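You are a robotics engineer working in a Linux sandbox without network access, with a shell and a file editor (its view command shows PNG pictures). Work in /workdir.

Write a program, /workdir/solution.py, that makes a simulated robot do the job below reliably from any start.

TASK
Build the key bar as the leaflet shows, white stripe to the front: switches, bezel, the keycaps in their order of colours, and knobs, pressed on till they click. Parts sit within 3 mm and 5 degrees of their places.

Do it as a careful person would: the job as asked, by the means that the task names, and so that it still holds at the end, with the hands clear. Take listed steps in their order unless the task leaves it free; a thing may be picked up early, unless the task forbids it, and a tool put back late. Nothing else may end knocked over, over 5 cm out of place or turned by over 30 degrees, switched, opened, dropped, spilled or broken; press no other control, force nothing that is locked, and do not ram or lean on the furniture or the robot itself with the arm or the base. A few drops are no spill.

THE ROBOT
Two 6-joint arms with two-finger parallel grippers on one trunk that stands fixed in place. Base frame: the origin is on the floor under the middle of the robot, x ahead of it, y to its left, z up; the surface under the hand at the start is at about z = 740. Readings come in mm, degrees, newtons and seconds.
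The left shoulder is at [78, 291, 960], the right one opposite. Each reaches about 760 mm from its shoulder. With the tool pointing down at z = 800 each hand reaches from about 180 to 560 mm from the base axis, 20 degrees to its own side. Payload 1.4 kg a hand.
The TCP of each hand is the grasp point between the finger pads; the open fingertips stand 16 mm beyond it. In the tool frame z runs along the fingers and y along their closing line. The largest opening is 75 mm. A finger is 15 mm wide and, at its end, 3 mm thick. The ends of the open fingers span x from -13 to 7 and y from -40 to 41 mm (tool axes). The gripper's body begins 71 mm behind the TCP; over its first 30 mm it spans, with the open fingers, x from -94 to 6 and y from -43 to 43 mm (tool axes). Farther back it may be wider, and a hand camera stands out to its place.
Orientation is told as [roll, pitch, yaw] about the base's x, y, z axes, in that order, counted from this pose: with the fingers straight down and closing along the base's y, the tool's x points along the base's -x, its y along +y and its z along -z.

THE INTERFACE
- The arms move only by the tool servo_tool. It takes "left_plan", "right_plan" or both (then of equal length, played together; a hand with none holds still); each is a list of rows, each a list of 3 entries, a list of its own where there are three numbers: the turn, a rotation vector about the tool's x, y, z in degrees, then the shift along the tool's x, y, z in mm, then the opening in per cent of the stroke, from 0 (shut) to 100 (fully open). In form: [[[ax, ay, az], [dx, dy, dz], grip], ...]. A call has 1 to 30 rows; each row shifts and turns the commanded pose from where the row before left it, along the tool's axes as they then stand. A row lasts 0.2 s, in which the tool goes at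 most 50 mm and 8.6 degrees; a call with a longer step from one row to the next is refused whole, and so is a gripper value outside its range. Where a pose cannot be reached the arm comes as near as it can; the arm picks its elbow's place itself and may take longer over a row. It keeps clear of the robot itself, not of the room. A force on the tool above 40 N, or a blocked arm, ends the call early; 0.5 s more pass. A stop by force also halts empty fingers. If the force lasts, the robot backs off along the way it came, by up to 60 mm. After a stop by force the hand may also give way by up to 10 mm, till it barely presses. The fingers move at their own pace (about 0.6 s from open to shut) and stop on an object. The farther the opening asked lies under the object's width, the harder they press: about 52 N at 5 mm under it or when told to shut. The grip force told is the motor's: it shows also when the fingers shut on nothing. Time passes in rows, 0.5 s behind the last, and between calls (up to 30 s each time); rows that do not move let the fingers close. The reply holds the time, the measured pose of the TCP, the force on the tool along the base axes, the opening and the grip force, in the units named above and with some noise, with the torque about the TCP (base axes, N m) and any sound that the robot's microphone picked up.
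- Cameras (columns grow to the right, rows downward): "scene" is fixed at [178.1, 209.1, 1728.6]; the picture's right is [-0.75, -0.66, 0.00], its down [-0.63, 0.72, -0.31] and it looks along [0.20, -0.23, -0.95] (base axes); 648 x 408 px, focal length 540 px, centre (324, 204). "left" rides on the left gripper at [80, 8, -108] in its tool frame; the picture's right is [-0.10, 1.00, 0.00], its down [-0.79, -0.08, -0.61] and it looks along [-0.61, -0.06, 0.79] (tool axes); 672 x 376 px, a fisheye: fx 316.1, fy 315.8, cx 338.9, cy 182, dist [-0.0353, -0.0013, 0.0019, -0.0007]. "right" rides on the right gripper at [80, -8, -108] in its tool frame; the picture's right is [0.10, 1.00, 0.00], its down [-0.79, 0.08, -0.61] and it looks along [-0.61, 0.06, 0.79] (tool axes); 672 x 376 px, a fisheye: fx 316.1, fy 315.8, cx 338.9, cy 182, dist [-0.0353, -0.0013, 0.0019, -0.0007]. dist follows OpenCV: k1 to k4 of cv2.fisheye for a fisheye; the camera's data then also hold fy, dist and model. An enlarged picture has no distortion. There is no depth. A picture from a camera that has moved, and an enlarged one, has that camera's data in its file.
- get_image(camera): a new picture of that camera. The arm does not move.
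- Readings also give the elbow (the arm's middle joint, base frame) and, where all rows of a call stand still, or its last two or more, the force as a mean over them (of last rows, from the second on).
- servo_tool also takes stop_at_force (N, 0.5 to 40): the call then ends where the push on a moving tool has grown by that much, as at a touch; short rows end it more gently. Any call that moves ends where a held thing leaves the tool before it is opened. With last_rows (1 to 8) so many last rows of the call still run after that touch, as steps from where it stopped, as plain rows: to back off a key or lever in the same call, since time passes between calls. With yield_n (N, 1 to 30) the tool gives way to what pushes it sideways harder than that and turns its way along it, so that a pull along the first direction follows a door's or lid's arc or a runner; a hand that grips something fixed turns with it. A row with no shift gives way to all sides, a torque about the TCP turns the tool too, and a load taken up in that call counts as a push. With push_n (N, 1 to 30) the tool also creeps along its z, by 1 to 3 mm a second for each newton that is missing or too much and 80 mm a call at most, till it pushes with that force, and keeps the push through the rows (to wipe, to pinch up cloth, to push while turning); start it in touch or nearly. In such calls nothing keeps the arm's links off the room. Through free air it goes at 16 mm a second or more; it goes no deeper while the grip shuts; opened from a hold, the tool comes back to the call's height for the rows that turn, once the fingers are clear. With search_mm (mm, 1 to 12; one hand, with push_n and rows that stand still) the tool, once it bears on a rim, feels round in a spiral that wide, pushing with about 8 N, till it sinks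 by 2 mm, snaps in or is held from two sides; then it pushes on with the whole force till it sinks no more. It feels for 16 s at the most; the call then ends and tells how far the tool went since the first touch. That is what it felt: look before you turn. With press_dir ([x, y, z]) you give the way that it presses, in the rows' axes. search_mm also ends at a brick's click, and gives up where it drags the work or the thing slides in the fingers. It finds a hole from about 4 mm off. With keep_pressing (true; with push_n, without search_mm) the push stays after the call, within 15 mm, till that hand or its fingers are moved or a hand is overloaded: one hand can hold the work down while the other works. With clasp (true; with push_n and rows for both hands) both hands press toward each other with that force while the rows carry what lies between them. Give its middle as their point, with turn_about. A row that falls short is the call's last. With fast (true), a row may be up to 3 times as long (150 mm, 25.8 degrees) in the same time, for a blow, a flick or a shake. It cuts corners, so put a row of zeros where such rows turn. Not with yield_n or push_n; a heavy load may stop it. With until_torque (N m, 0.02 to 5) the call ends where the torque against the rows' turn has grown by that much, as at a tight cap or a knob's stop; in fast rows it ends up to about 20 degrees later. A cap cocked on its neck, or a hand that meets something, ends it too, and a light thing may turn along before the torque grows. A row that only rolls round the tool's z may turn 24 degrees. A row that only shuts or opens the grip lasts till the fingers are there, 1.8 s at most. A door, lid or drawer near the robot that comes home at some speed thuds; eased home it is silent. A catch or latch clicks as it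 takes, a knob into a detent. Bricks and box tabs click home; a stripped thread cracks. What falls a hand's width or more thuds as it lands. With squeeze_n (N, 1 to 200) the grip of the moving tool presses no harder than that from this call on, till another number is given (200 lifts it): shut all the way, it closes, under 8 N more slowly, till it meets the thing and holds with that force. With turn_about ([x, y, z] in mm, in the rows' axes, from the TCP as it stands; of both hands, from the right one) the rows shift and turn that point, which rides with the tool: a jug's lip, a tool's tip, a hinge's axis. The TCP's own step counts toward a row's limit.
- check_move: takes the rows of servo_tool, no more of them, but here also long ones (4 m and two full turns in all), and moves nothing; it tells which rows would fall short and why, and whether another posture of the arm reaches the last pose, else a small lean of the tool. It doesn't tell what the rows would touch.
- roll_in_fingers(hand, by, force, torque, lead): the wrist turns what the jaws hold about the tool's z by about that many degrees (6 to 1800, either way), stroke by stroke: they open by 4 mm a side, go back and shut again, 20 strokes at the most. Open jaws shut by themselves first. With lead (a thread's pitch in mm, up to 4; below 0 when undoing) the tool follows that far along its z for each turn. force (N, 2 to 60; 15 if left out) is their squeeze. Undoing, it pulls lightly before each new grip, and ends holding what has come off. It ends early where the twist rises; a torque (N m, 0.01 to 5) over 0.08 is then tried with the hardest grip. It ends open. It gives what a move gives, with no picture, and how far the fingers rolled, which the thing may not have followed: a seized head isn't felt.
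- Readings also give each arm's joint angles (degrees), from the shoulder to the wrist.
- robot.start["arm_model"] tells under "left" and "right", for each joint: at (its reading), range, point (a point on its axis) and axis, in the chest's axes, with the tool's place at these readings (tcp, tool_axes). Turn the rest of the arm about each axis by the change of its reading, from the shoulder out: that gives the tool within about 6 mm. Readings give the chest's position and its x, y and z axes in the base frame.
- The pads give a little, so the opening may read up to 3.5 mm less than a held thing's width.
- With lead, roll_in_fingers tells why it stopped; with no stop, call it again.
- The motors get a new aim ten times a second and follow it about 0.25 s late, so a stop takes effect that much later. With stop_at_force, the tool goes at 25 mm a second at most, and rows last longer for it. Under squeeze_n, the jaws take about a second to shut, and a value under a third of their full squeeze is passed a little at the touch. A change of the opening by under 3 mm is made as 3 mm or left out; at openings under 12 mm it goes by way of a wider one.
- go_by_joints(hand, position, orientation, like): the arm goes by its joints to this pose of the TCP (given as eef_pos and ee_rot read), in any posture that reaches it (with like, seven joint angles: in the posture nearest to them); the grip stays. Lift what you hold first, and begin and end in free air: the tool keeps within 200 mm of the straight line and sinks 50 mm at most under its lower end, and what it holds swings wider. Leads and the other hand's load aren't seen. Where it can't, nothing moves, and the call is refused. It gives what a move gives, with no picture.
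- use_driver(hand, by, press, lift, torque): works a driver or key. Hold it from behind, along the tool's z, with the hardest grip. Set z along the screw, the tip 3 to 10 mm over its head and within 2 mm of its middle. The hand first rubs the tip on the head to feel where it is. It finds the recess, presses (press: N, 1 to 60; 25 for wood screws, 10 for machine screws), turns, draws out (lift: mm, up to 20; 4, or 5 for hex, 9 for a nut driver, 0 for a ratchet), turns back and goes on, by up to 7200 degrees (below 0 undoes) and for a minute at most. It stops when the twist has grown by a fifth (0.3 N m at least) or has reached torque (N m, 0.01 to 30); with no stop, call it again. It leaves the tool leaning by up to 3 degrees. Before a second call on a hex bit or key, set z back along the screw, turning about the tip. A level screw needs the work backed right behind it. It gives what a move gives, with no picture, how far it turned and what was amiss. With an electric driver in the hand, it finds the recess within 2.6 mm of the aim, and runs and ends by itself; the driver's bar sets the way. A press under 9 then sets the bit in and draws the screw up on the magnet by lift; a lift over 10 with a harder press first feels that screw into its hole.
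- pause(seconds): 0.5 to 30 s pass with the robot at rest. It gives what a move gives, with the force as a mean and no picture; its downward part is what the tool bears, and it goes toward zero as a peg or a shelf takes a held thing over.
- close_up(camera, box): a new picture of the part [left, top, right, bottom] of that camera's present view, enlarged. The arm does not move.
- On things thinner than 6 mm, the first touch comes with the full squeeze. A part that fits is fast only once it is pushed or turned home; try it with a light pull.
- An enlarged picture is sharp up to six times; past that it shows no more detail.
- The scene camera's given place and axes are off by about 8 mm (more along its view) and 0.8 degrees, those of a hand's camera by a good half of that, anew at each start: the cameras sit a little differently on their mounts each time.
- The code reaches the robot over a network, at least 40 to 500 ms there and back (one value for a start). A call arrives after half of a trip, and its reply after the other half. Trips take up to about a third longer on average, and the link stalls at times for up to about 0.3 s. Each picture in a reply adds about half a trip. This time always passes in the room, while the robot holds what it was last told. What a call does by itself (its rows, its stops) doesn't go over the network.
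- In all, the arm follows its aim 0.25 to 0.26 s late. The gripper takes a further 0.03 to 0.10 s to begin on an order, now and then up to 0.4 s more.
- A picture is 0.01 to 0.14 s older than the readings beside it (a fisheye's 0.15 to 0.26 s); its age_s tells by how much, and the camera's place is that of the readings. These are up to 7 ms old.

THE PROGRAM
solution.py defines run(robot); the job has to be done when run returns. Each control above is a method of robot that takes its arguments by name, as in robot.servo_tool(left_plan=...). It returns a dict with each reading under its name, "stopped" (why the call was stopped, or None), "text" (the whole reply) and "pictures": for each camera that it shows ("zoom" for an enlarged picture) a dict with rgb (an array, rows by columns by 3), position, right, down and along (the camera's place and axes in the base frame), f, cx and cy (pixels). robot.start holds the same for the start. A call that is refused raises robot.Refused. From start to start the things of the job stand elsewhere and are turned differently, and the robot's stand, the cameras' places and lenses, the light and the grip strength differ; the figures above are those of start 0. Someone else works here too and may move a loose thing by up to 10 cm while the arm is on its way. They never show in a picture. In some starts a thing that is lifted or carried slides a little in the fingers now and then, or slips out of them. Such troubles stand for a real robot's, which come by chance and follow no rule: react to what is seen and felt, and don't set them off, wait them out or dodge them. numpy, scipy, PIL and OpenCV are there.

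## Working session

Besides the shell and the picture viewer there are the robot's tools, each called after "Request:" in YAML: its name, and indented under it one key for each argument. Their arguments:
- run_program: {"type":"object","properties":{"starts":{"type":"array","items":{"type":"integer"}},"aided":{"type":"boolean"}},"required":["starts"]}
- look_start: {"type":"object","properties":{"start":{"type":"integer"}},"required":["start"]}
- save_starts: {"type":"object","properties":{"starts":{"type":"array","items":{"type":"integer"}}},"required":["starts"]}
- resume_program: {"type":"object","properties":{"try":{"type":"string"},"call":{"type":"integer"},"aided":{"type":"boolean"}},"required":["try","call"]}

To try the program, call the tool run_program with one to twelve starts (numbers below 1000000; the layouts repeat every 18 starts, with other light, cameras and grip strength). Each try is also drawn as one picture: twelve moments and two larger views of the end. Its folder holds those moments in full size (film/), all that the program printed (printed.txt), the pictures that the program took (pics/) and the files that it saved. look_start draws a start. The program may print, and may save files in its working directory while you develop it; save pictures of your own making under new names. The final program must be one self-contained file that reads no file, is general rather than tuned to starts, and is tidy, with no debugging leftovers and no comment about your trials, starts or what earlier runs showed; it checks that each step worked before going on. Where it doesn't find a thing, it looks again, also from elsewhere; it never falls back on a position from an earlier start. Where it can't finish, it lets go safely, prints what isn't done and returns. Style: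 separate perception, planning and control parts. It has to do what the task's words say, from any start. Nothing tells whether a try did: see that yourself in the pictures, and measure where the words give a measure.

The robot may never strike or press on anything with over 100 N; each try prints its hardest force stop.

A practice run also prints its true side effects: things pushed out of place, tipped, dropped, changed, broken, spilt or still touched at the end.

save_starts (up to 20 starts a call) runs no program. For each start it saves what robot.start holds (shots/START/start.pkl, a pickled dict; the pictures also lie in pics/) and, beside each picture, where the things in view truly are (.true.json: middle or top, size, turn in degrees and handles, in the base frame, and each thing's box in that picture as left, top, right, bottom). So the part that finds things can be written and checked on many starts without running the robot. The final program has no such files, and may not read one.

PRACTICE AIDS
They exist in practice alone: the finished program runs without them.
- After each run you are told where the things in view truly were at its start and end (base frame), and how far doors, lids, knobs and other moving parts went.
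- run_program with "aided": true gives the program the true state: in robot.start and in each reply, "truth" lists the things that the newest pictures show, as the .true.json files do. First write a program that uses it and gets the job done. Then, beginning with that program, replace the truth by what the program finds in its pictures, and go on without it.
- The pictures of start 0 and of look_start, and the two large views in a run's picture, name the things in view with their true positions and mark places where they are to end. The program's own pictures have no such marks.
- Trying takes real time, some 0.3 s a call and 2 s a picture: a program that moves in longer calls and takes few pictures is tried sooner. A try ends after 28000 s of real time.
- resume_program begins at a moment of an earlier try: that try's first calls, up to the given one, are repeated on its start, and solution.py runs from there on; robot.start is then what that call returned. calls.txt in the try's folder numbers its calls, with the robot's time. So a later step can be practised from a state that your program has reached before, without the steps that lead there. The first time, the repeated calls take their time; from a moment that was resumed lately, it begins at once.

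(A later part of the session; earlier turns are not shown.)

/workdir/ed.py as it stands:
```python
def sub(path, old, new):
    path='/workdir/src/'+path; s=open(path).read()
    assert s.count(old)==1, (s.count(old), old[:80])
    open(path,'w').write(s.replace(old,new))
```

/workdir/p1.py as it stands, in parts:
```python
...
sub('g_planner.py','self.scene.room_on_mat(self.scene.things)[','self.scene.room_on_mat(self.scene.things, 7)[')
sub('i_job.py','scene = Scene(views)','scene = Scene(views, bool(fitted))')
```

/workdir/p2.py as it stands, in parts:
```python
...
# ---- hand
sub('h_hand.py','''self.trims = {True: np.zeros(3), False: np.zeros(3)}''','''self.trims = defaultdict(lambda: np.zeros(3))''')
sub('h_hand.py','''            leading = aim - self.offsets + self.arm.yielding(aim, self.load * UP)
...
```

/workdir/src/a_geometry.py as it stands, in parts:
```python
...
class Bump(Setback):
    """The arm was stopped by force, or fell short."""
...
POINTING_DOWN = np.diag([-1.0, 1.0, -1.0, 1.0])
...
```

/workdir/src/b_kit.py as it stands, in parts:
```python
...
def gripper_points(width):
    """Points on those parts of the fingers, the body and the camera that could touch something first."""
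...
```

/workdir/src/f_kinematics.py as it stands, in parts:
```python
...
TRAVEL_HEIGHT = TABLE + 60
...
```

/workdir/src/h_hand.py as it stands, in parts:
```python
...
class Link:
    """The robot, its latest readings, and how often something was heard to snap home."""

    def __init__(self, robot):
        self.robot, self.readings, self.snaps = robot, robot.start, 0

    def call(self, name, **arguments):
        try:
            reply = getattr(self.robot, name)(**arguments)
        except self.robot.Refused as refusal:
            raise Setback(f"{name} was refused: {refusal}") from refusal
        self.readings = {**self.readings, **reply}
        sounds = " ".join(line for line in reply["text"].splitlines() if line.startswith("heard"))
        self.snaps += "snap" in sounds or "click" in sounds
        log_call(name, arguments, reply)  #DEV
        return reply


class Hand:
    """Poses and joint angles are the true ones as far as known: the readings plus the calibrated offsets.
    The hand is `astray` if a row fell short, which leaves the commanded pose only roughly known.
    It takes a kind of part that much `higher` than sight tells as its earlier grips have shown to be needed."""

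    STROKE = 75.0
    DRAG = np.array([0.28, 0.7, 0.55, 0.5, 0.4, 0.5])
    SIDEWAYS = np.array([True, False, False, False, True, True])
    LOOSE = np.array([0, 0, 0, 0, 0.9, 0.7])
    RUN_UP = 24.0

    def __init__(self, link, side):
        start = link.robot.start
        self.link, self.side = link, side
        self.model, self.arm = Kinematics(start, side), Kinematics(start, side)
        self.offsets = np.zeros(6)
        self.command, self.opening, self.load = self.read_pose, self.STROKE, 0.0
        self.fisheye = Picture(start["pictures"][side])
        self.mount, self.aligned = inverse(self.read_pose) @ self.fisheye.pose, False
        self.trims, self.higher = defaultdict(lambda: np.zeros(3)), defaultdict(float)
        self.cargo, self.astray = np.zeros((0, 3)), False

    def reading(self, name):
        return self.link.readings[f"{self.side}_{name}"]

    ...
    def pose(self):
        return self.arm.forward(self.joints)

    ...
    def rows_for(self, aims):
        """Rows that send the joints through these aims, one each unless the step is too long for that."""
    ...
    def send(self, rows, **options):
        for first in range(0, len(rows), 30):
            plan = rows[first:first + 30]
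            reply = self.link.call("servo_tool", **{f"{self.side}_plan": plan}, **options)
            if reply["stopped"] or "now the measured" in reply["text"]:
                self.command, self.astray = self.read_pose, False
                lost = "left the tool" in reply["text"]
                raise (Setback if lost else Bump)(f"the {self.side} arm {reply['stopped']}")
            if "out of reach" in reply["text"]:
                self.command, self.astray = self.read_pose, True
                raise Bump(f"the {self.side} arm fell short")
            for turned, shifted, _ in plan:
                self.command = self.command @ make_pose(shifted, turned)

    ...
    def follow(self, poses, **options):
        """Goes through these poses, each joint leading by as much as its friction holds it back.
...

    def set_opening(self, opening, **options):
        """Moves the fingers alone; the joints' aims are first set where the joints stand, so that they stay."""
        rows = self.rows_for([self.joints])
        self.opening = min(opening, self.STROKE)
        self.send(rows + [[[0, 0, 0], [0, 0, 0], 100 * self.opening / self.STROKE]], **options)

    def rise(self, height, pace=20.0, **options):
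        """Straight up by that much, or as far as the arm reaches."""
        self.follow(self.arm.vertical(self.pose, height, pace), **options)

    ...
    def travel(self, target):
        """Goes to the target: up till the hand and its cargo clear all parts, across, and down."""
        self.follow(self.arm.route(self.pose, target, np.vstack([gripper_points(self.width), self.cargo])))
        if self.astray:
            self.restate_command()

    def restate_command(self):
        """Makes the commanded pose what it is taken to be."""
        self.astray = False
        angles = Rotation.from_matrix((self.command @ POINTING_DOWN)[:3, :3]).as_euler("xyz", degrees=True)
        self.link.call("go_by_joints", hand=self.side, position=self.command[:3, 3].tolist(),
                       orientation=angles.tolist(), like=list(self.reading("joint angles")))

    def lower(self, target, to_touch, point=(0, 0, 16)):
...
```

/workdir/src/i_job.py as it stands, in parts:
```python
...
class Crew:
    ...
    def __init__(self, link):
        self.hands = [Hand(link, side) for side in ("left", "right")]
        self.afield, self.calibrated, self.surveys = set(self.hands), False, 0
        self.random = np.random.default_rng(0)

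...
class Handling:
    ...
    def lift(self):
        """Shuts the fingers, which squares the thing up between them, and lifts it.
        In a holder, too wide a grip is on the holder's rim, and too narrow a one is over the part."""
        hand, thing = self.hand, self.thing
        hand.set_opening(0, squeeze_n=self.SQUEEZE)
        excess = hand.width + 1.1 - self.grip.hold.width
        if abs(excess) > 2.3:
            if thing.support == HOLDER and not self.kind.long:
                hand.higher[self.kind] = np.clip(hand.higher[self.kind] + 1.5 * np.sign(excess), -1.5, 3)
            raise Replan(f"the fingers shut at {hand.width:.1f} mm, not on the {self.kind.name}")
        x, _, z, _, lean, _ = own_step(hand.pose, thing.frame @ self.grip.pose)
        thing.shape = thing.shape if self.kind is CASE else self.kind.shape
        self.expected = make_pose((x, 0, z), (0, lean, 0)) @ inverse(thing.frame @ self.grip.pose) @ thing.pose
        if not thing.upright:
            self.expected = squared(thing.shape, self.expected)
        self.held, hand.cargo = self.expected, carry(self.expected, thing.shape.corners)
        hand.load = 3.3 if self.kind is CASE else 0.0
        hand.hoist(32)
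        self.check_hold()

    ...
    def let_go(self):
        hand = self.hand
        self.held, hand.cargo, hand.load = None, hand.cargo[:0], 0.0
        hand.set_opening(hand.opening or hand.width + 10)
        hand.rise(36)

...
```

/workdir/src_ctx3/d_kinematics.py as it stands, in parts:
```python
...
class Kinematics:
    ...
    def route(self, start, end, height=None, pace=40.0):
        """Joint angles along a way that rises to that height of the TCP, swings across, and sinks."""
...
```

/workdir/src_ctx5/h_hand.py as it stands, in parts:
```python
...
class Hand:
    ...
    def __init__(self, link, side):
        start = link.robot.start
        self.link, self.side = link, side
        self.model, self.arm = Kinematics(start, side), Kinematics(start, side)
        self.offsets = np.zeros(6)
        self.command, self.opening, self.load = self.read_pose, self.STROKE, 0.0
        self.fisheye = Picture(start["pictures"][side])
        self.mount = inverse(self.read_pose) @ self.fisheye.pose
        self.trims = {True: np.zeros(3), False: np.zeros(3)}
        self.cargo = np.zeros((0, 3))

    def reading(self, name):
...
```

```bash
cd /workdir && cat src/g_planner.py
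```

```text
# ======================================================================================
# Planning: where to work, and how to take each part there
# ======================================================================================

BODY_FRONT = 192.0
TILTS = (0, 10, 20, 30, 40, 48, 51, 54, 57, -10, -20, -30)
PAD = np.array([point for point in lattice(np.arange(-30, 8), [0], np.arange(-10, 17))
                if point[0] >= -4 - (16 - point[2]) * 0.89])


def grip_pose(hold, angle, tilt):
    """The tool in a level frame: the fingertips end at the hold's lower height, and what touches is centred on it."""
    tilted = POINTING_DOWN @ turn(y=-tilt)
    pad = carry(tilted, PAD)
    rise = hold.heights[0] - pad[:, 2].min()
    middle = pad[pad[:, 2] + rise < hold.heights[1], 0].mean()
    return shift(hold.x) @ turn(z=angle) @ shift(-middle - hold.leeway, 0, rise) @ tilted


def level_poses(xs, ys, yaws):
    """Poses on the table for all these places and turns."""
    places = lattice(xs, ys, [TABLE])
    poses = np.tile([turn(z=yaw) for yaw in yaws], (len(places), 1, 1))
    poses[:, :3, 3] = np.repeat(places, len(yaws), 0)
    return poses


def lying(shape, tip=(0, 0, 0)):
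    """The shape tipped by that turn, with its middle over the origin and its lowest corner at the origin's height."""
    pose = turn(*tip) @ shift(*-shape.middle)
    return shift(z=-carry(pose, shape.corners)[:, 2].min()) @ pose


def spine_of(kind):
    """Points along the middle of a part, and how far it reaches from them."""
    return (lattice(np.linspace(-85, 85, 11), [0], [0]), 26.0) if kind.long else (np.zeros((1, 3)), 12.0)


@dataclass(eq=False)
class Grip:
    """One way to take a thing; `pose` is the tool's in the thing's level frame."""
    hand: object
    hold: Hold
    tilt: float
    pose: np.ndarray
    cost: float = 0.0

    @property
    def opening(self):
        return self.hold.width + self.hold.play

    @property
    def final(self):
        return self.hold.final and abs(self.tilt) <= 20

    def tolerates(self, miss, closing, slack):
        """Whether fingers that miss their place by so much, and close along that line, will grip well enough."""
        leeway = self.hold.leeway
        across = abs(miss[:2] @ (-closing[1], closing[0]))
        aside = np.hypot(miss[:2] @ closing, max(across - leeway, 0))
        highest = min(1.5 * slack, max(1.5, 0.45 * np.ptp(self.hold.heights) - leeway))
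        return aside < (2.3 if self.final else 3.5) * slack and -slack - 1.3 * leeway < miss[2] < highest


@dataclass
class Move:
    """Take the thing with this grip and bring it to the goal; `last` tells whether that is its place."""
    cost: float
    grip: Grip
    goal: np.ndarray
    last: bool


class Planner:
    """Costs have no unit: setting a thing down to take it anew costs REGRIP, and what cannot be done is infinite."""

    REGRIP, MOVE_CASE = 3.0, 8.0
    SPOTS = (np.arange(270, 640, 22), np.arange(-420, 440, 22))
    ALIKE = (25, 25, 2, 7, 4, 12)

    def __init__(self, hands, scene, failed_grips):
        """The failed grips are poses of the tool that others are to be preferred to."""
        self.hands, self.scene, self.failed_grips = hands, scene, failed_grips

    def obstacles(self, *without):
        """Maps of heights with ever more room round each obstacle, and the price of not clearing each."""
        heights = self.scene.heights(without)
        return [(cv2.dilate(heights, cv2.getStructuringElement(cv2.MORPH_ELLIPSE, (cells, cells))), price)
                for cells, price in ((1, np.inf), (5, 6.0), (11, 1.5))]

    @staticmethod
    def reach_costs(hand, tools, stretch=0.0):
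        """A pose may be that much out of easy reach, at a high price. Camera and wrist stay ahead of the body."""
        rear = np.minimum(*((tools @ part)[..., 0, 3] for part in (hand.mount, shift(*hand.arm.wrist_centre))))
        room = np.minimum(hand.arm.room(tools), rear - BODY_FRONT)
        lifted = np.minimum(room, hand.arm.room(shift(z=30) @ tools))
        costs = 0.07 * np.maximum(25 - lifted, 0) + 0.3 * np.maximum(12 - room, 0)
        return costs + np.select([room < 2 - stretch, room < 2], [np.inf, 15 - room], 0)

    def stance_costs(self, grip, tools, obstacles, stretch=0.0):
        costs = self.reach_costs(grip.hand, tools, stretch)
        able = np.isfinite(costs)
        points = carry_each(tools[able], gripper_points(grip.opening))
        cells = cells_of(points)
        for heights, price in obstacles:
            costs[able] += np.where((points[..., 2] > heights[cells] + 0.3).all(1), 0, price)
        return costs

    def all_grips(self, holds, tilts):
        """Steep tilts cost most, since they bring the camera close to the table."""
        return [Grip(hand, hold, tilt, grip_pose(hold, angle, tilt),
                     hold.cost + abs(tilt) / 25 + max(tilt - 48, 0) / 2)
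                for hold in holds for angle in hold.turns for tilt in tilts for hand in self.hands]

    def grips_for(self, thing, *without):
        """The ways in which the thing can be taken where it lies, the best first."""
        obstacles, frame = self.obstacles(thing, *without), thing.frame
        grips = self.all_grips(thing.holds, TILTS)
        for grip in grips:
            tool = frame @ grip.pose
            failures = sum((np.abs(outer_step(tool, failed)) < self.ALIKE).all() for failed in self.failed_grips)
            grip.cost += self.stance_costs(grip, tool[None], obstacles, 8)[0] + 2 * failures ** 2
        return sorted((grip for grip in grips if np.isfinite(grip.cost)), key=lambda grip: grip.cost)

    def hindrance(self, thing):
        """If the fingers cannot get at the thing, a neighbour that has to make way."""
        if self.grips_for(thing):
            return None
        gaps = {other: np.linalg.norm(other.corners - thing.middle, axis=1).min() - 50 * other.kind.long
                for other in self.scene.things if other is not thing}
        return next((other for other in sorted(sorted(gaps, key=gaps.get)[:5], key=lambda other: other.kind.long)
                     if self.grips_for(thing, other) and self.grips_for(other)), None)

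    def best_goal(self, kind, grip, place, obstacles):
        """The cost of the best way to hold a part in its place with the fingers across the bar, and its pose then."""
        turns = np.array([turn(z=angle) for angle in ([0] if kind is CASE else range(0, 360, kind.period))])
        askew = 1 - np.abs((turns @ grip.pose)[:, 1, 1])
        costs = self.stance_costs(grip, place @ turns @ grip.pose, obstacles) + np.where(askew < 0.2, 5 * askew, np.inf)
        return costs.min() + (grip.tilt / 11) ** 2, place @ turns[costs.argmin()]

    def passable(self, thing, move):
        """Whether the arm can swing the thing to the goal within its joints' limits and past the leaflet."""
        arm, held = move.grip.hand.arm, inverse(thing.frame @ move.grip.pose) @ thing.pose
        cargo = carry(held, thing.shape.corners)
        tools = np.array(arm.route(thing.pose @ inverse(held), move.goal @ inverse(held), cargo))
        joints, points = arm.joints_for(tools), carry_each(tools, cargo)
        return (((joints > arm.limits[:, 0] - 2) & (joints < arm.limits[:, 1] + 2)).all()
                and (self.scene.fixtures[cells_of(points)] < np.maximum(points[..., 2] - 10, TRAVEL_HEIGHT - 20)).all())

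    def direct_moves(self, thing, grips, place):
        obstacles, moves = self.obstacles(thing, self.scene.bar), []
        for grip in grips:
            if grip.final:
                cost, goal = self.best_goal(thing.kind, grip, place, obstacles)
                moves.append(Move(grip.cost + cost, grip, goal, True))
        return moves

    def free_spots(self, thing, place):
        """Level poses at which the thing has room on the mat, also with the case in the place it is to take."""
        spots = level_poses(*self.SPOTS, range(0, 360, 15))
        spine, radius = spine_of(thing.kind)
        room = self.scene.room_on_mat([thing], -5)
        if thing.kind is not CASE:
            room = np.minimum(room, distances_to(footprint(carry(place, CASE.shape.corners))) - 10)
        spare = room[cells_of(carry_each(spots, spine))].min(1) - radius
        return spots[spare > 14], 0.04 * np.maximum(36 - spare[spare > 14], 0)

    def onward_costs(self, thing, poses, place, obstacles):
        """What it would cost to take the thing upright from each pose to its place."""
        costs, at_place = np.full(len(poses), np.inf), self.obstacles(thing, self.scene.bar)
        holds = [Hold(hold.x, QUARTERS if len(hold.turns) > 4 else hold.turns, hold.width, hold.heights)
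                 for hold in thing.kind.holds if hold.final]
        for grip in self.all_grips(holds, (0, 15)):
            placing = self.best_goal(thing.kind, grip, place, at_place)[0]
            if np.isfinite(placing):
                costs = np.minimum(costs, grip.cost + placing + self.stance_costs(grip, poses @ grip.pose, obstacles))
        return costs

    @staticmethod
    def tips_for(thing, grip):
        """How the thing may be tipped when it is let go: a little, or onto its side if it lies on its head."""
        if thing.upright:
            tool = inverse(thing.pose) @ thing.frame @ grip.pose
            eased = tilt_of(tool @ POINTING_DOWN) > 35 and (abs(tool[0, 1]) > 0.5 or not thing.kind.long)
            return [-np.sign(tool[2, 0]) * grip.pose[:3, 1] * angle for angle in ((0, 15) if eased else (0,))]
        angles = (0, 12, 24) if tilt_of(thing.pose) < 120 else thing.kind.tipped[0] + np.array([0, 15])
        return [(0, angle, 0) for angle in angles]

    def righting_costs(self, thing, spots, obstacles):
        """What it would cost to raise a tipped thing that lies as it does now, but at each of these spots."""
        costs = np.full(len(spots), 8 * self.REGRIP)
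        for grip in self.all_grips(thing.holds, TILTS):
            points = carry(inverse(thing.pose) @ thing.frame @ grip.pose, gripper_points(grip.opening))
            tips = [norm(tip) % 90 for tip in self.tips_for(thing, grip)
                    if carry(lying(thing.shape, tip), points)[:, 2].min() > 0.5]
            if tips:
                costs = np.minimum(costs, grip.cost + min(tips) / 12
                                   + self.stance_costs(grip, spots @ grip.pose, obstacles))
        return costs

    def staging_moves(self, thing, grips, place, case):
        """Moves that set the thing down where it is better to take; a tipped one is raised if that can be done."""
        shape = thing.shape if thing.kind is CASE else thing.kind.shape
        obstacles, (spots, staging) = self.obstacles(thing), self.free_spots(thing, case)
        staging += self.REGRIP + np.linalg.norm(spots[:, :2, 3] - thing.middle[:2], axis=1) / 300
        onward = np.minimum(self.onward_costs(thing, spots @ lying(shape), place, obstacles),
                            6 * self.REGRIP + np.linalg.norm(spots[:, :2, 3] - place[:2, 3], axis=1) / 30)
        unraised = None if thing.upright else 14 * self.REGRIP + self.righting_costs(thing, spots, obstacles)
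        moves = []
        for grip in grips[:12 if thing.upright else None]:
            tool = inverse(thing.pose) @ thing.frame @ grip.pose
            ways = [(lying(shape, tip), onward + norm(tip) / 12) for tip in self.tips_for(thing, grip)]
            for pose, later in ways + ([] if thing.upright else [(inverse(thing.frame) @ thing.pose, unraised)]):
                goals = spots @ pose
                costs = grip.cost + staging + later + self.stance_costs(grip, goals @ tool, obstacles)
                moves += [Move(costs[index], grip, goals[index], False) for index in np.argsort(costs)[:8]]
        return moves

    def cheapest(self, thing, moves):
        ranked = sorted((move for move in moves if np.isfinite(move.cost)), key=lambda move: move.cost)
        return next((move for move in ranked if self.passable(thing, move)), None)

    def move_for(self, thing, place, enough):
        """The next move that brings the thing to its place; a direct one is taken if it costs less than enough."""
        grips = self.grips_for(thing)
        moves = self.direct_moves(thing, grips, place)
        move = self.cheapest(thing, moves)
        if move is None or move.cost > enough:
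            move = self.cheapest(thing, moves + self.staging_moves(thing, grips, place, self.scene.bar.pose))
        if move is None:
            raise Setback(f"no way was found to move the {thing.kind.name}")
        return move

    def move_aside(self, thing, case, grips=None):
        """A move that sets the thing down clear of that pose of the case."""
        seats = [seat.pose for seat in SEATS if seat.kind is thing.kind] or [shift()]
        move = self.cheapest(thing, self.staging_moves(thing, grips or self.grips_for(thing), case @ seats[0], case))
        if move is None:
            raise Setback(f"no place was found for the {thing.kind.name}")
        return move

    def handiest(self, kind, place):
        """The loose thing of this kind that is easiest to bring to the place; one on top of the bar goes first."""
        things = [thing for thing in self.scene.loose if thing.kind is kind]
        things = [thing for thing in things if thing.support > HOLDER + 2] or things
        if not things:
            raise Setback(f"the next {kind.name} was not found")
        return min(things, key=lambda thing: min(
            (move.cost for move in self.direct_moves(thing, self.grips_for(thing), place)), default=np.inf))

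    def stance_over(self, place, height):
        """A hand and its pose for the fingertips to stand that high over a place on the bar."""
        grips = self.all_grips([Hold(0, (0, 180), 0, (height, height + 1))], (0, 15))
        grip = min(grips, key=lambda grip: grip.cost + self.reach_costs(grip.hand, place @ grip.pose))
        return grip.hand, grip.pose

    def in_the_way(self, cases):
        """For each loose thing, which of these poses of the case it is in the way of."""
        spine, radius = spine_of(CASE)
        cells = cells_of(carry_each(cases, spine))
        return {thing: distances_to(footprint(thing.corners))[cells].min(1) < radius + 24 for thing in self.scene.loose}

    def fitting_costs(self, cases, seat):
        """What it would cost to fit the seat's part with the case in each of these poses."""
        takes = [grip for thing in self.scene.loose if thing.kind is seat.kind
                 for grip in self.grips_for(thing) if grip.final and grip.tilt == 0]
        hold = seat.kind.holds[0]
        costs = [self.reach_costs(grip.hand, cases @ seat.pose @ grip.pose)
                 + min([take.cost for take in takes if take.hand is grip.hand] + [self.REGRIP])
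                 for grip in self.all_grips([Hold(0, (0, 180), hold.width, hold.heights)], [0])]
        return np.min(costs, 0)

    def work_spot(self, seats):
        """Where the case should lie for these seats to be filled; None if it is best left where it is."""
        bar = self.scene.bar
        xs, ys = (np.arange(line[0], line[-1], 10) for line in self.SPOTS)
        cases = level_poses(xs, ys, [STRIPE_TO_FRONT]) @ shift(z=CASE_HEIGHT)
        spine, radius = spine_of(CASE)
        spare = self.scene.room_on_mat(self.scene.things, 7)[cells_of(carry_each(cases, spine))].min(1) - radius
        moving = self.MOVE_CASE * (1 if len(seats) == len(SEATS) and not faces_front(bar.pose) else 3)
        costs = moving + np.where(spare < 16, np.inf, 0.1 * np.maximum(36 - spare, 0))
        for thing, blocked in self.in_the_way(cases).items():
            costs += np.where(blocked, self.REGRIP if thing.support == TABLE and not thing.kind.long else np.inf, 0)
        grips = self.all_grips(CASE.holds[:1], [0])
        costs += np.min([self.reach_costs(grip.hand, cases @ grip.pose) for grip in grips], 0)
        cases = np.concatenate([cases, bar.pose[None]])
        costs = np.r_[costs, 0 if faces_front(bar.pose) else np.inf]
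        costs += sum(self.fitting_costs(cases, seat) for seat in seats)
        log("work spot", P(cases[costs.argmin()]), costs.min().round(1), "stay", costs[-1].round(1))  #DEV
        if not np.isfinite(costs.min()):
            raise Setback("no place was found to work at")
        return cases[costs.argmin()] if costs.min() < costs[-1] else None


class Seeker:
    """Where to aim a part at its seat. Sight is a little off, and each landing that misses tells where not."""

    SPOTS = lattice(np.arange(-3, 3.1, 0.25), np.arange(-3, 3.1, 0.25))
    DOUBT, CAPTURE, SCATTER = (0.9, 0.6), 0.8, 0.5

    def __init__(self):
        self.odds = np.exp(-0.5 * np.sum((self.SPOTS / self.DOUBT) ** 2, axis=1))

    def missed_at(self, offset):
        self.odds *= 1 - 0.8 * np.exp(-(np.linalg.norm(self.SPOTS - offset, axis=1) / self.CAPTURE) ** 4)

    @property
    def aim(self):
        apart = np.linalg.norm(self.SPOTS[:, None] - self.SPOTS, axis=2)
        return self.SPOTS[np.argmax(np.exp(-0.5 * (apart / self.SCATTER) ** 2) @ self.odds)]


def faces_front(case):
    return abs(wrapped(heading(case) - STRIPE_TO_FRONT)) < 4 and tilt_of(case) < 5


def side_views(hands, case):
    """Hands with poses from which their cameras see a long side of the case, the best first."""
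    stations = lattice(np.arange(220, 500, 60), np.arange(-20, 70, 14), (900, 980), (0, 20), (-90, -45, 0, 45, 90))
    gripper, spine, ranked = gripper_shape(0), carry(case, spine_of(CASE)[0]), []
    for hand in hands:
        tools = np.array([hand.arm.station(*station) for station in stations])
        for tool in tools[hand.arm.room(tools) > 10]:
            camera = tool @ hand.mount
            eye, aim = carry(inverse(case), camera[:3, 3]), unit(carry(inverse(camera), case[:3, 3]))
            slant = (abs(eye[1]) - BAR_WIDTH / 2) / norm(eye)
            shown = unhidden(camera[:3, 3], spine, [(gripper, tool)]).mean()
            ranked.append((min(slant, 0.6) + shown - norm(eye) / 2000 - max(0.8 - aim[2], 0) * 4, hand, tool))
    return [(hand, tool) for _, hand, tool in sorted(ranked, key=lambda entry: -entry[0])]
```

```bash
cd /workdir && cat src/f_kinematics.py && cat devhooks.py && cat plan_test.py && cat st.py lg.sh
```

```text
# ======================================================================================
# Planning: the arms' kinematics and their calibration
# ======================================================================================

class Kinematics:
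    """One arm: a turning base, three parallel joints, and a wrist that swings and rolls.
    The base turns inward only so far that the arm stays clear of the robot's body."""

    JOINTS = [0, 1, 3, 4, 5, 6]
    LEVEL = np.array([0.0, 0.0, 90.0, 0.0, 90.0, 0.0])
    STIFFNESS = np.radians([80.0, 80.0, 80.0, 10.0, 10.0, 10.0])
    MOST_INWARD = 70.0

    def __init__(self, start, side):
        model = start["arm_model"][side]
        self.footing = np.eye(4)
        chest = make_pose(start["chest position"], from_axes(start["chest axes"]))
        self.limits = np.array(model["range"])[self.JOINTS]
        self.limits[0, 1] = self.MOST_INWARD
        self.reference = np.array(model["at"])[self.JOINTS]
        self.points = carry(chest, np.array(model["point"])[self.JOINTS])
        self.axes = np.array([chest[:3, :3] @ unit(axis) for axis in np.array(model["axis"])[self.JOINTS]])
        self.tool = chest @ make_pose(model["tcp"], from_axes(model["tool_axes"]))
        self.tool, self.points, self.axes = self.chain(self.LEVEL)
        self.reference = self.LEVEL
        self.base, shoulder, elbow, wrist, swing = self.points[:5]
        self.shoulder = np.array([shoulder[0] - self.base[0], shoulder[2]])
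        self.upper_arm, self.forearm = norm(elbow - shoulder), norm(wrist - elbow)
        self.forearm_rise = np.arctan2(wrist[2] - elbow[2], wrist[0] - elbow[0])
        self.wrist_link = swing[0] - wrist[0]
        self.wrist_centre = carry(inverse(self.tool), [swing[0], swing[1], wrist[2]])
        self.signs = np.sign([self.axes[0, 2], self.axes[4, 2], self.axes[5, 0]])

    def chain(self, joints):
        """The tool's pose, and each joint's point and axis."""
        link, points, axes = self.footing, [], []
        for point, axis, angle in zip(self.points, self.axes, joints - self.reference):
            points.append(carry(link, point))
            axes.append(link[:3, :3] @ axis)
            spin = rotation(axis * angle)
            link = link @ make_pose(point - spin @ point, spin)
        return link @ self.tool, np.array(points), np.array(axes)

    def forward(self, joints):
        return self.chain(joints)[0]

    def solve(self, poses):
        """Joint angles for one pose or an array of them, and the reach that is to spare (mm)."""
        poses = inverse(self.footing) @ np.asarray(poses)
        centre = poses[..., :3, :3] @ self.wrist_centre + poses[..., :3, 3]
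        x, y = centre[..., 0] - self.base[0], centre[..., 1] - self.base[1]
        yaw = np.arctan2(y, x)
        turned = poses[..., :3, :3] @ self.tool[:3, :3].T
        cos, sin = np.cos(yaw)[..., None], np.sin(yaw)[..., None]
        ahead = cos * turned[..., 0, :] + sin * turned[..., 1, :]
        aside = cos * turned[..., 1, :] - sin * turned[..., 0, :]
        pitch = np.arctan2(-turned[..., 2, 0], ahead[..., 0])
        out = np.hypot(x, y) - self.shoulder[0] - self.wrist_link * np.cos(pitch)
        rise = centre[..., 2] - self.shoulder[1] + self.wrist_link * np.sin(pitch)
        longest = self.upper_arm + self.forearm - 2
        span = np.minimum(np.hypot(out, rise), longest)
        cosine = (span ** 2 - self.upper_arm ** 2 - self.forearm ** 2) / (2 * self.upper_arm * self.forearm)
        bend = np.arccos(np.clip(cosine, -1, 1))
        lean = np.arctan2(out, rise) - np.arctan2(self.forearm * np.sin(bend),
                                                  self.upper_arm + self.forearm * np.cos(bend))
        elbow = bend + self.forearm_rise - np.pi / 2
        joints = np.stack([self.signs[0] * yaw, lean, elbow, pitch - lean - elbow,
                           self.signs[1] * np.arcsin(np.clip(aside[..., 0], -1, 1)),
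                           self.signs[2] * np.arctan2(-aside[..., 2], aside[..., 1])], -1)
        return np.degrees(joints) + self.LEVEL, longest - np.hypot(out, rise)

    def room(self, poses):
        """How far each pose is from the nearest limit, in degrees of a joint or mm of reach."""
        joints, spare = self.solve(poses)
        to_limits = np.minimum(joints - self.limits[:, 0], self.limits[:, 1] - joints).min(-1)
        return np.minimum(to_limits, spare)

    def joints_for(self, poses):
        return self.solve(poses)[0]

    def yielding(self, joints, force, point=(0, 0, 16)):
        """How far the joints' aims have to lead for the tool to push with that force at that point."""
        tool, points, axes = self.chain(joints)
        return np.cross(axes, carry(tool, point) - points) @ np.asarray(force, float) / 1000 / self.STIFFNESS

    def station(self, radius, inward, height, tilt, roll):
        """A pose of the tool at that distance from the arm's base, swung inward and tilted outward."""
        side = np.sign(self.base[1])
        return (shift(*self.base[:2]) @ turn(z=-side * inward) @ shift(radius, 0, height)
                @ turn(z=side * roll) @ POINTING_DOWN @ turn(y=-tilt))

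    @staticmethod
    def vertical(pose, rise, pace=20.0):
        count = int(abs(rise) / pace) + 1
        return [shift(z=rise * step / count) @ pose for step in range(1, count + 1)] if abs(rise) > 1 else []

    def swing(self, first, last, pace=40.0):
        """Poses along an arc round the arm's base; what is level at both ends stays level."""
        ends = np.array([first[:3, 3], last[:3, 3]]) - self.base * (1, 1, 0)
        polar = np.array([(norm(end[:2]), bearing(end), end[2]) for end in ends])
        rolls = [wrapped(bearing(pose[:3, 1]) - 90 - angle) + angle for pose, angle in zip((first, last), polar[:, 1])]
        yaw = rolls[1] - rolls[0]
        lean = own_step(turn(z=yaw) @ first, last)[3:]
        count = int(max(norm(ends[1] - ends[0]), 6.5 * abs(yaw), 6.5 * norm(lean)) / pace) + 1
        poses = []
        for share in np.arange(1, count + 1) / count:
            radius, angle, height = polar[0] + share * (polar[1] - polar[0])
            position = carry(shift(*self.base[:2]) @ turn(z=angle), (radius, 0, height))
            poses.append(make_pose(position, rotation(UP * yaw * share) @ first[:3, :3] @ rotation(lean * share)))
        return poses

    def route(self, start, end, points):
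        """Poses along a way that rises till these points of the tool clear all parts, swings across, and sinks."""
        first, last = (shift(z=max(TRAVEL_HEIGHT - carry(pose, points)[:, 2].min(), 0)) @ pose for pose in (start, end))
        return (self.vertical(start, first[2, 3] - start[2, 3]) + self.swing(first, last)
                + self.vertical(last, end[2, 3] - last[2, 3]))


TRAVEL_HEIGHT = TABLE + 60


class Calibration:
    """Finds how each arm's joints and footing differ from their readings.

    It goes by the hand cameras' views of the things that are one of a kind and lie level on the table,
    and of the bezel, whose height is less sure.
    """

    EXPECTED = np.array([0, 0, 0, 0, 0, 0, 0, 0, 2, 0, -1.1])
    SPREAD = np.array([1, 1.5, 1.5, 2.5, 2.5, 2.5, 7, 4, 3, 0.4, 0.4])

    def __init__(self, hands, views):
        self.hands, self.views, self.marks = hands, views, {}
        rows = [self.row_for(index, sighting) for index, view in enumerate(views) for sighting in view.sightings
                if tilt_of(sighting.thing.pose) < 15 and sighting.thing.kind not in (SWITCH, KNOB)
                and sighting.fit.support > (0.7 if sighting.thing.kind is BEZEL else 0.8)]
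        if not rows:
            raise Setback("none of the parts is in view")
        self.view_index, self.mark_index, self.seen, self.weights = (np.array(column) for column in zip(*rows))
        self.freedom = np.array([(500, 500, 8 if kind is BEZEL else 0.2, 500) for kind in self.marks])

    def row_for(self, index, sighting):
        thing, kind = sighting.thing, sighting.thing.kind
        resting = settled(thing.shape, levelled(thing.pose), sighting.picture.eye, thing.support)
        mark = self.marks.setdefault(kind, resting)
        apart = heading(mark) - heading(thing.pose)
        scatter = np.diag([1, 1, 1] + [0.3 if kind.long else 3] * 3) ** 2
        covariance = 0.5 * np.linalg.inv(sighting.fit.information) + scatter
        covariance[:3, :3] += sighting.doubt(0.003, 0.015)
        return (index, list(self.marks).index(kind), sighting.seen @ turn(z=apart - wrapped(apart, kind.period)),
                np.linalg.inv(np.linalg.cholesky(covariance)))

    @staticmethod
    def footing(hand, errors):
        return make_pose(hand.model.base + errors[6:9], (*errors[9:], 0)) @ shift(*-hand.model.base)

    def split(self, values):
        errors, moves = np.split(values, [len(self.hands) * len(self.EXPECTED)])
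        errors = self.EXPECTED + self.SPREAD * errors.reshape(len(self.hands), -1)
        return dict(zip(self.hands, errors)), moves.reshape(-1, 4)

    def misfits(self, values, tolerance):
        """In standard deviations; a sighting that is off by more than the tolerance counts ever less."""
        errors, moves = self.split(values)
        tools = np.array([self.footing(view.hand, errors[view.hand])
                          @ view.hand.model.forward(view.read_joints + errors[view.hand][:6]) for view in self.views])
        marks = np.array([moved(mark, np.array([x, y, z, 0, 0, angle]))
                          for mark, (x, y, z, angle) in zip(self.marks.values(), moves)])
        steps = outer_step(marks[self.mark_index], tools[self.view_index] @ self.seen)
        misfits = (self.weights @ steps[..., None])[..., 0]
        squares = np.sum(misfits ** 2, axis=1, keepdims=True) / tolerance ** 2 + 1e-9
        tempered = misfits * np.sqrt(np.log1p(squares) / squares)
        return np.r_[values[:-moves.size], (moves / self.freedom).ravel(), tempered.ravel()]

    def apply(self):
        values = np.zeros(len(self.hands) * len(self.EXPECTED) + self.freedom.size)
        for tolerance in (40, 4):
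            values = least_squares(self.misfits, values, max_nfev=15, args=(tolerance,)).x
        for hand, errors in self.split(values)[0].items():
            hand.offsets, hand.arm.footing = errors[:6], self.footing(hand, errors)
            log("calibration", hand.side, errors, len(self.seen), self.misfits(values, 1e4)[-6 * len(self.seen):].reshape(-1, 6).std(0))  #DEV
        save_calibration(self)  #DEV
import pickle as _pickle, time as _time
import numpy as np, cv2
np.set_printoptions(precision=2,suppress=True,linewidth=250)
_log=None; _N=[0]; LOG_TO_STDOUT=False; SHOTS=True
def log(*a):
    global _log
    if LOG_TO_STDOUT: return print(*a)
    if _log is None: _log=open('log.txt','a')
    print(*a,file=_log,flush=True)
def draw(pic,items,bl=()):
    im=pic.rgb[...,::-1].copy()
    for shape,pose in items:
        e=visible_edges(pic,shape,pose,bl,most=250)
        if not len(e): continue
        for p in e.in_picture(pic,pose)[0]: cv2.circle(im,(int(p[0]*16-8),int(p[1]*16-8)),14,(255,0,255),-1,cv2.LINE_AA,4)
    return im
def keep(name,p,**k): _pickle.dump(dict(rgb=p.rgb,f=p.focal,c=p.centre,dist=p.distortion,pose=p.pose,**k),open(name+'.pkl','wb'))
def shot(tag,p,items=(),bl=(),full=False,**k):
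    if not SHOTS: return
    _N[0]+=1; name=f'{_N[0]:03d}_{tag}'; log('   >',name)
    cv2.imwrite(name+'.jpg',draw(p,items,bl),[1,85])
    if full:
        if 'patch' in k: q=k['patch']; k['patch']=(q.pose,q.size,q.support,[c.name for c in q.kinds])
        keep(name,p,blockers=[(s.solids,T) for s,T in bl],poses=[T for _,T in items],**k)
def P(T): return f'{T[:3,3]} yaw {heading(T):.1f} tilt {tilt_of(T):.1f}'
def log_call(name,a,r):
    if name!='servo_tool': return
    side='left' if 'left_plan' in a else 'right'
    extra=[l for l in r['text'].split('\n') if l and not l.startswith(('left_','right_','chest','time_s','left joints allow','right joints allow','stops so far'))]
    log(f"      {r['time_s']:.1f} {side[0]} n{len(a[side+'_plan'])}",np.array(r[side+'_eef_pos']),'F',np.array(r.get(side+'_mean force',r[side+'_force'])).round(0),'w',r[side+'_gripper_width'],extra or '')
def draw_scene(scene):
    h=scene.heights(); im=cv2.applyColorMap(np.clip((h-740)*5,0,255).astype(np.uint8),cv2.COLORMAP_JET); im[(h<741)&scene.ground]=230; im[(h<741)&~scene.ground]=120
    return im[::-1,::-1].copy()
def log_scene(scene):
    for t in scene.things: log('THING',t.kind.name,P(t.pose),t.support)
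    if SHOTS:
        _N[0]+=1; cv2.imwrite(f'{_N[0]:03d}_scene.png',draw_scene(scene))
def save_scene(scene,hands):
    _N[0]+=1
    _pickle.dump(dict(things=[(t.kind.name,t.pose,t.support) for t in scene.things],fixtures=scene.fixtures.astype(np.float16),ground=scene.ground,cal=[(h.offsets,h.arm.footing) for h in hands]),open(f'{_N[0]:03d}_scene.pkl','wb'))
def save_calibration(c):
    _pickle.dump(dict(views=[(v.hand.side,v.read_joints) for v in c.views],marks=[(k.name,T) for k,T in c.marks.items()],rows=(c.view_index,c.mark_index,c.seen,c.weights)),open('calibration.pkl','wb'))
try: Job.SETBACKS_PER_STEP=5
except NameError: pass
def log_trouble(t):
    if not isinstance(t,Setback):
        import traceback; log('TRACEBACK',traceback.format_exc())
exec(open('/workdir/lib.py').read())
LOG_TO_STDOUT=True; SHOTS=False
KINDS={k.name:k for k in [CASE,BEZEL,SWITCH,KNOB,*CAPS.values()]}
class FakeRobot: pass
def load_scene(path):
    d=pickle.load(open(path,'rb')); n=int(path.split('start')[1].split('/')[0])%18
    r=FakeRobot(); r.start=pickle.load(open(f'/workdir/shots/{n}/start.pkl','rb'))
    hands=[Hand(Link(r),s) for s in ('left','right')]
    for h,(o,f) in zip(hands,d['cal']): h.offsets,h.arm.footing=o,f
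    sc=Scene.__new__(Scene); sc.fixtures=d['fixtures'].astype(np.float32); sc.ground=d['ground']; sc.loose=[]
    for name,T,sup in d['things']:
        k=KINDS[name]
        if k is SWITCH and tilt_of(T)<20 and sup==740: sup=HOLDER; T=T.copy(); T[2,3]=HOLDER-0.3; T[:2,3]-=(8,0)
        t=Thing(k,k.shape_on(sup) if tilt_of(T)<25 else k.shape,T,sup)
        if k is CASE: sc.bar=t
        else: sc.loose.append(t)
    return hands,sc
def say(thing,m):
    g=m.grip
    print(f'  {thing.kind.name:14s}',P(thing.pose),g.hand.side,'x',g.hold.x,'tilt',g.tilt,'roll',g.hand.arm.joints_for(thing.frame@g.pose)[5].round(),'cost',round(m.cost,1),'LAST' if m.last else 'stage',P(m.goal))
def put(thing,goal):
    thing.shape=thing.shape if thing.kind is CASE else thing.kind.shape
    thing.pose,thing.support=goal,TABLE
    if tilt_of(goal)<30: thing.pose=shift(*thing.middle[:2],TABLE)@turn(z=heading(thing.frame))@lying(thing.shape)
def fetch(pl,thing,place):
    for enough in (Planner.REGRIP,20,20,20,20,np.inf):
        m=pl.move_for(thing,place,enough); say(thing,m)
        if m.last: return m
        put(thing,m.goal)
    raise Setback('never')
def dry(path):
    hands,sc=load_scene(path); pl=Planner(hands,sc,[]); t0=time.time()
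    spot=pl.work_spot(SEATS); print(' t',round(time.time()-t0,1))
    if spot is not None:
        for thing,b in pl.in_the_way(spot[None]).items():
            if b[0]: m=pl.move_aside(thing,spot); say(thing,m); put(thing,m.goal)
        put(sc.bar,fetch(pl,sc.bar,spot).goal)
    for i,seat in enumerate(SEATS):
        place=sc.bar.pose@seat.pose
        thing=pl.handiest(seat.kind,place); fetch(pl,thing,place); sc.loose.remove(thing); sc.bar.shape=bar_shape(SEATS[:i+1])
    print(' t',round(time.time()-t0,1))
if __name__=='__main__':
    for p in sys.argv[1:]:
        print(p)
        try: dry(p)
        except Setback as e: print('SETBACK',e)
import sys,re,glob
for d in sys.argv[1:]:
    seat=None; out=[]; n=0; picks=0; force=''
    for l in open(d+'/log.txt'):
        if l.startswith('SEAT'):
            if seat is not None: out.append(f'{seat}:{picks}p{n}l{force}')
            seat=l.split()[1]; n=-1; picks=0; force=''
        elif 'SIGHT' in l: n+=1
        elif 'pick miss' in l: picks+=1
        elif 'snap' in l and l.startswith('      '): force+='@'+re.search(r'F \[.* (-?\d+)\.?\]',l).group(1)
        elif l.startswith('SETBACK'): force+='!'
    out.append(f'{seat}:{picks}p{n}l{force}'); print(d[-7:],' '.join(out))
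#!/bin/bash
# lg.sh dir [from-pattern] : compact log
f=$1/log.txt
grep -v '^      \|   >\|   seen\|   bottom\|stripe \|^THING\|edge \|^camera\|^calib' $f | sed 's/  */ /g; s/\[ /[/g; s/ tilt 0.0//' | cut -c1-150
```

```bash
cd /workdir && grep -h "go_by_joints\|now the measured\|left the tool\|out of reach" runs/04[5-8]_start*/log.txt | cut -c1-260 | head -30; ls runs | tail -30; ls runs/048_start67 | head -50
```

```text
      65.4 r n10 [506.5 -79.6 957.3] F [-4. -2. -2.] w 38.1 ['right hand out of reach, approached as far as the arm can: row 4 (row 4: joint 4 at its end (1 is at the shoulder); short by 32.0 mm and 0.0 degrees)']
      369.9 l n9 [452.  308.3 766.8] F [-1. -0. -1.] w 14.5 ['stopped in row 8 (left hand): the force on the tool passed its limit at 40 N (the readings are from after the stop); the commanded pose is now the measured one']
      663.7 l n25 [459.1  99.8 821.6] F [ 0. -0. -0.] w 0.5 ['stopped in row 8 (left hand): the held thing left the tool; the commanded pose is now the measured one']
SETBACK the left arm stopped in row 8 (left hand): the held thing left the tool; the commanded pose is now the measured one
      218.7 r n9 [395.7  14.1 788.3] F [ 0.  1. -0.] w 0.0 ['stopped in row 8 (right hand): the held thing left the tool; the commanded pose is now the measured one']
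SETBACK the right arm stopped in row 8 (right hand): the held thing left the tool; the commanded pose is now the measured one
      1009.3 r n10 [ 629.6 -214.7  772.9] F [ 3.  0. -0.] w 31.3 ['stopped in row 10 (right hand): the arm was blocked (hand on something outside); the commanded pose is now the measured one']
SETBACK the right arm stopped in row 10 (right hand): the arm was blocked (hand on something outside); the commanded pose is now the measured one
      1012.6 r n3 [ 609.1 -217.8  789.1] F [ 1.  0. -0.] w 31.3 ['stopped in row 3 (right hand): the arm was blocked; the commanded pose is now the measured one']
      695.9 l n2 [384.  -85.6 774.5] F [0. 0. 0.] w 0.0 ['stopped in row 2 (left hand): the held thing left the tool; the commanded pose is now the measured one']
SETBACK the left arm stopped in row 2 (left hand): the held thing left the tool; the commanded pose is now the measured one
044_start31
044_start32
044_start33
044_start34
045_start0
046_start0
047_start31
047_start35
047_start38
047_start41
047_start42
047_start43
047_start46
047_start48
047_start49
047_start50
048_start51
048_start52
048_start53
048_start54
048_start55
048_start57
048_start58
048_start59
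048_start61
048_start63
048_start64
048_start67
050_start46
050_start61
001_view.jpg
001_view.pkl
002_seen.jpg
003_seen.jpg
004_seen.jpg
005_view.jpg
005_view.pkl
006_seen.jpg
007_seen.jpg
008_seen.jpg
009_seen.jpg
010_seen.jpg
010_seen.pkl
011_seen.jpg
012_view.jpg
012_view.pkl
013_seen.jpg
014_seen.jpg
015_seen.jpg
016_seen.jpg
017_seen.jpg
018_seen.jpg
019_seen.jpg
020_view.jpg
020_view.pkl
021_seen.jpg
022_seen.jpg
023_seen.jpg
024_seen.jpg
025_seen.jpg
026_seen.jpg
027_view.jpg
027_view.pkl
028_seen.jpg
029_seen.jpg
030_seen.jpg
031_seen.jpg
032_view.jpg
032_view.pkl
033_seen.jpg
034_seen.jpg
035_seen.jpg
036_seen.jpg
037_seen.jpg
038_seen.jpg
038_seen.pkl
039_seen.jpg
040_view.jpg
040_view.pkl
041_seen.jpg
```

```bash
cd /workdir && cp -r src src_ctx12 && cat > /tmp/e.py <<'EOF'
from ed import sub
sub('h_hand.py', '''    """The robot, its latest readings, and how often something was heard to snap home."""

    def __init__(self, robot):
        self.robot, self.readings, self.snaps = robot, robot.start, 0
''', '''    """The robot, its latest readings, and how often something was heard to snap home.
    A call that ends early leaves both hands `astray`: their commanded poses are only roughly known."""

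    SIDES = ("left", "right")

    def __init__(self, robot):
        self.robot, self.readings, self.snaps, self.astray = robot, robot.start, 0, set()
''')
sub('h_hand.py', '''    The hand is `astray` if a row fell short, which leaves the commanded pose only roughly known.
    It takes a kind of part''', '''    The hand takes a kind of part''')
sub('h_hand.py', '''        self.cargo, self.astray = np.zeros((0, 3)), False
''', '''        self.cargo = np.zeros((0, 3))
''')
sub('h_hand.py', '''            if reply["stopped"] or "now the measured" in reply["text"]:
                self.command, self.astray = self.read_pose, False
                lost = "left the tool" in reply["text"]
                raise (Setback if lost else Bump)(f"the {self.side} arm {reply['stopped']}")
            if "out of reach" in reply["text"]:
                self.command, self.astray = self.read_pose, True
                raise Bump(f"the {self.side} arm fell short")
''', '''            if reply["stopped"] or "now the measured" in reply["text"] or "out of reach" in reply["text"]:
                self.command, self.link.astray = self.read_pose, set(Link.SIDES)
                lost = "left the tool" in reply["text"]
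                raise (Setback if lost else Bump)(f"the {self.side} arm {reply['stopped'] or 'fell short'}")
''')
sub('h_hand.py', '''    def set_opening(self, opening, **options):
        """Moves the fingers alone; the joints' aims are first set where the joints stand, so that they stay."""
        rows = self.rows_for([self.joints])
        self.opening = min(opening, self.STROKE)
        self.send(rows + [[[0, 0, 0], [0, 0, 0], 100 * self.opening / self.STROKE]], **options)
''', '''    def shut(self, squeeze):
        self.opening = 0
        self.send([[[0, 0, 0], [0, 0, 0], 0]], squeeze_n=squeeze)

    def release(self, opening):
        """Opens the fingers; the joints' aims are first set where the joints stand, so that the hand stays."""
        rows = self.rows_for([self.joints])
        self.opening = min(opening, self.STROKE)
        self.send(rows + [[[0, 0, 0], [0, 0, 0], 100 * self.opening / self.STROKE]])
''')
sub('h_hand.py', '''        self.follow(self.arm.route(self.pose, target, np.vstack([gripper_points(self.width), self.cargo])))
        if self.astray:
            self.restate_command()

    def restate_command(self):
        """Makes the commanded pose what it is taken to be."""
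        self.astray = False
        angles = Rotation.from_matrix((self.command @ POINTING_DOWN)[:3, :3]).as_euler("xyz", degrees=True)
        self.link.call("go_by_joints", hand=self.side, position=self.command[:3, 3].tolist(),
                       orientation=angles.tolist(), like=list(self.reading("joint angles")))
''', '''        if self.side in self.link.astray:
            self.restate_command()
        self.follow(self.arm.route(self.pose, target, np.vstack([gripper_points(self.width), self.cargo])))

    def restate_command(self):
        """Makes the commanded pose what it is taken to be, well above the table."""
        with suppress(Bump):
            self.rise(max(TRAVEL_HEIGHT + 70 - self.pose[2, 3], 0))
        self.link.astray.remove(self.side)
        angles = Rotation.from_matrix((self.command @ POINTING_DOWN)[:3, :3]).as_euler("xyz", degrees=True)
        with suppress(Setback):
            self.link.call("go_by_joints", hand=self.side, position=self.command[:3, 3].tolist(),
                           orientation=angles.tolist(), like=list(self.reading("joint angles")))
''')
sub('i_job.py', 'hand.set_opening(0, squeeze_n=self.SQUEEZE)', 'hand.shut(self.SQUEEZE)')
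sub('i_job.py', 'hand.set_opening(hand.opening or hand.width + 10)', 'hand.release(hand.opening or hand.width + 10)')
sub('i_job.py', 'for side in ("left", "right")]', 'for side in Link.SIDES]')
EOF
python3 /tmp/e.py; PYTHONPATH=. python3 /tmp/e.py; grep -n "set_opening\|astray" src/*.py; cat ed.py
```

```text
src/h_hand.py:7:    A call that ends early leaves both hands `astray`: their commanded poses are only roughly known."""
src/h_hand.py:12:        self.robot, self.readings, self.snaps, self.astray = robot, robot.start, 0, set()
src/h_hand.py:124:                self.command, self.link.astray = self.read_pose, set(Link.SIDES)
src/h_hand.py:172:        if self.side in self.link.astray:
src/h_hand.py:180:        self.link.astray.remove(self.side)
def sub(path, old, new):
    path='/workdir/src/'+path; s=open(path).read()
    assert s.count(old)==1, (s.count(old), old[:80])
    open(path,'w').write(s.replace(old,new))Traceback (most recent call last):
  File "/tmp/e.py", line 2, in <module>
    sub('h_hand.py', '''    """The robot, its latest readings, and how often something was heard to snap home."""
    ~~~^^^^^^^^^^^^^^^^^^^^^^^^^^^^^^^^^^^^^^^^^^^^^^^^^^^^^^^^^^^^^^^^^^^^^^^^^^^^^^^^^^^^^^^^^^^^^^^^^^^^^^^^^^
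    
    
    ...<8 lines>...
            self.robot, self.readings, self.snaps, self.astray = robot, robot.start, 0, set()
            ^^^^^^^^^^^^^^^^^^^^^^^^^^^^^^^^^^^^^^^^^^^^^^^^^^^^^^^^^^^^^^^^^^^^^^^^^^^^^^^^^
    ''')
    ^^^^
  File "/workdir/ed.py", line 3, in sub
    assert s.count(old)==1, (s.count(old), old[:80])
           ^^^^^^^^^^^^^^^
AssertionError: (0, '    """The robot, its latest readings, and how often something was heard to snap')
```

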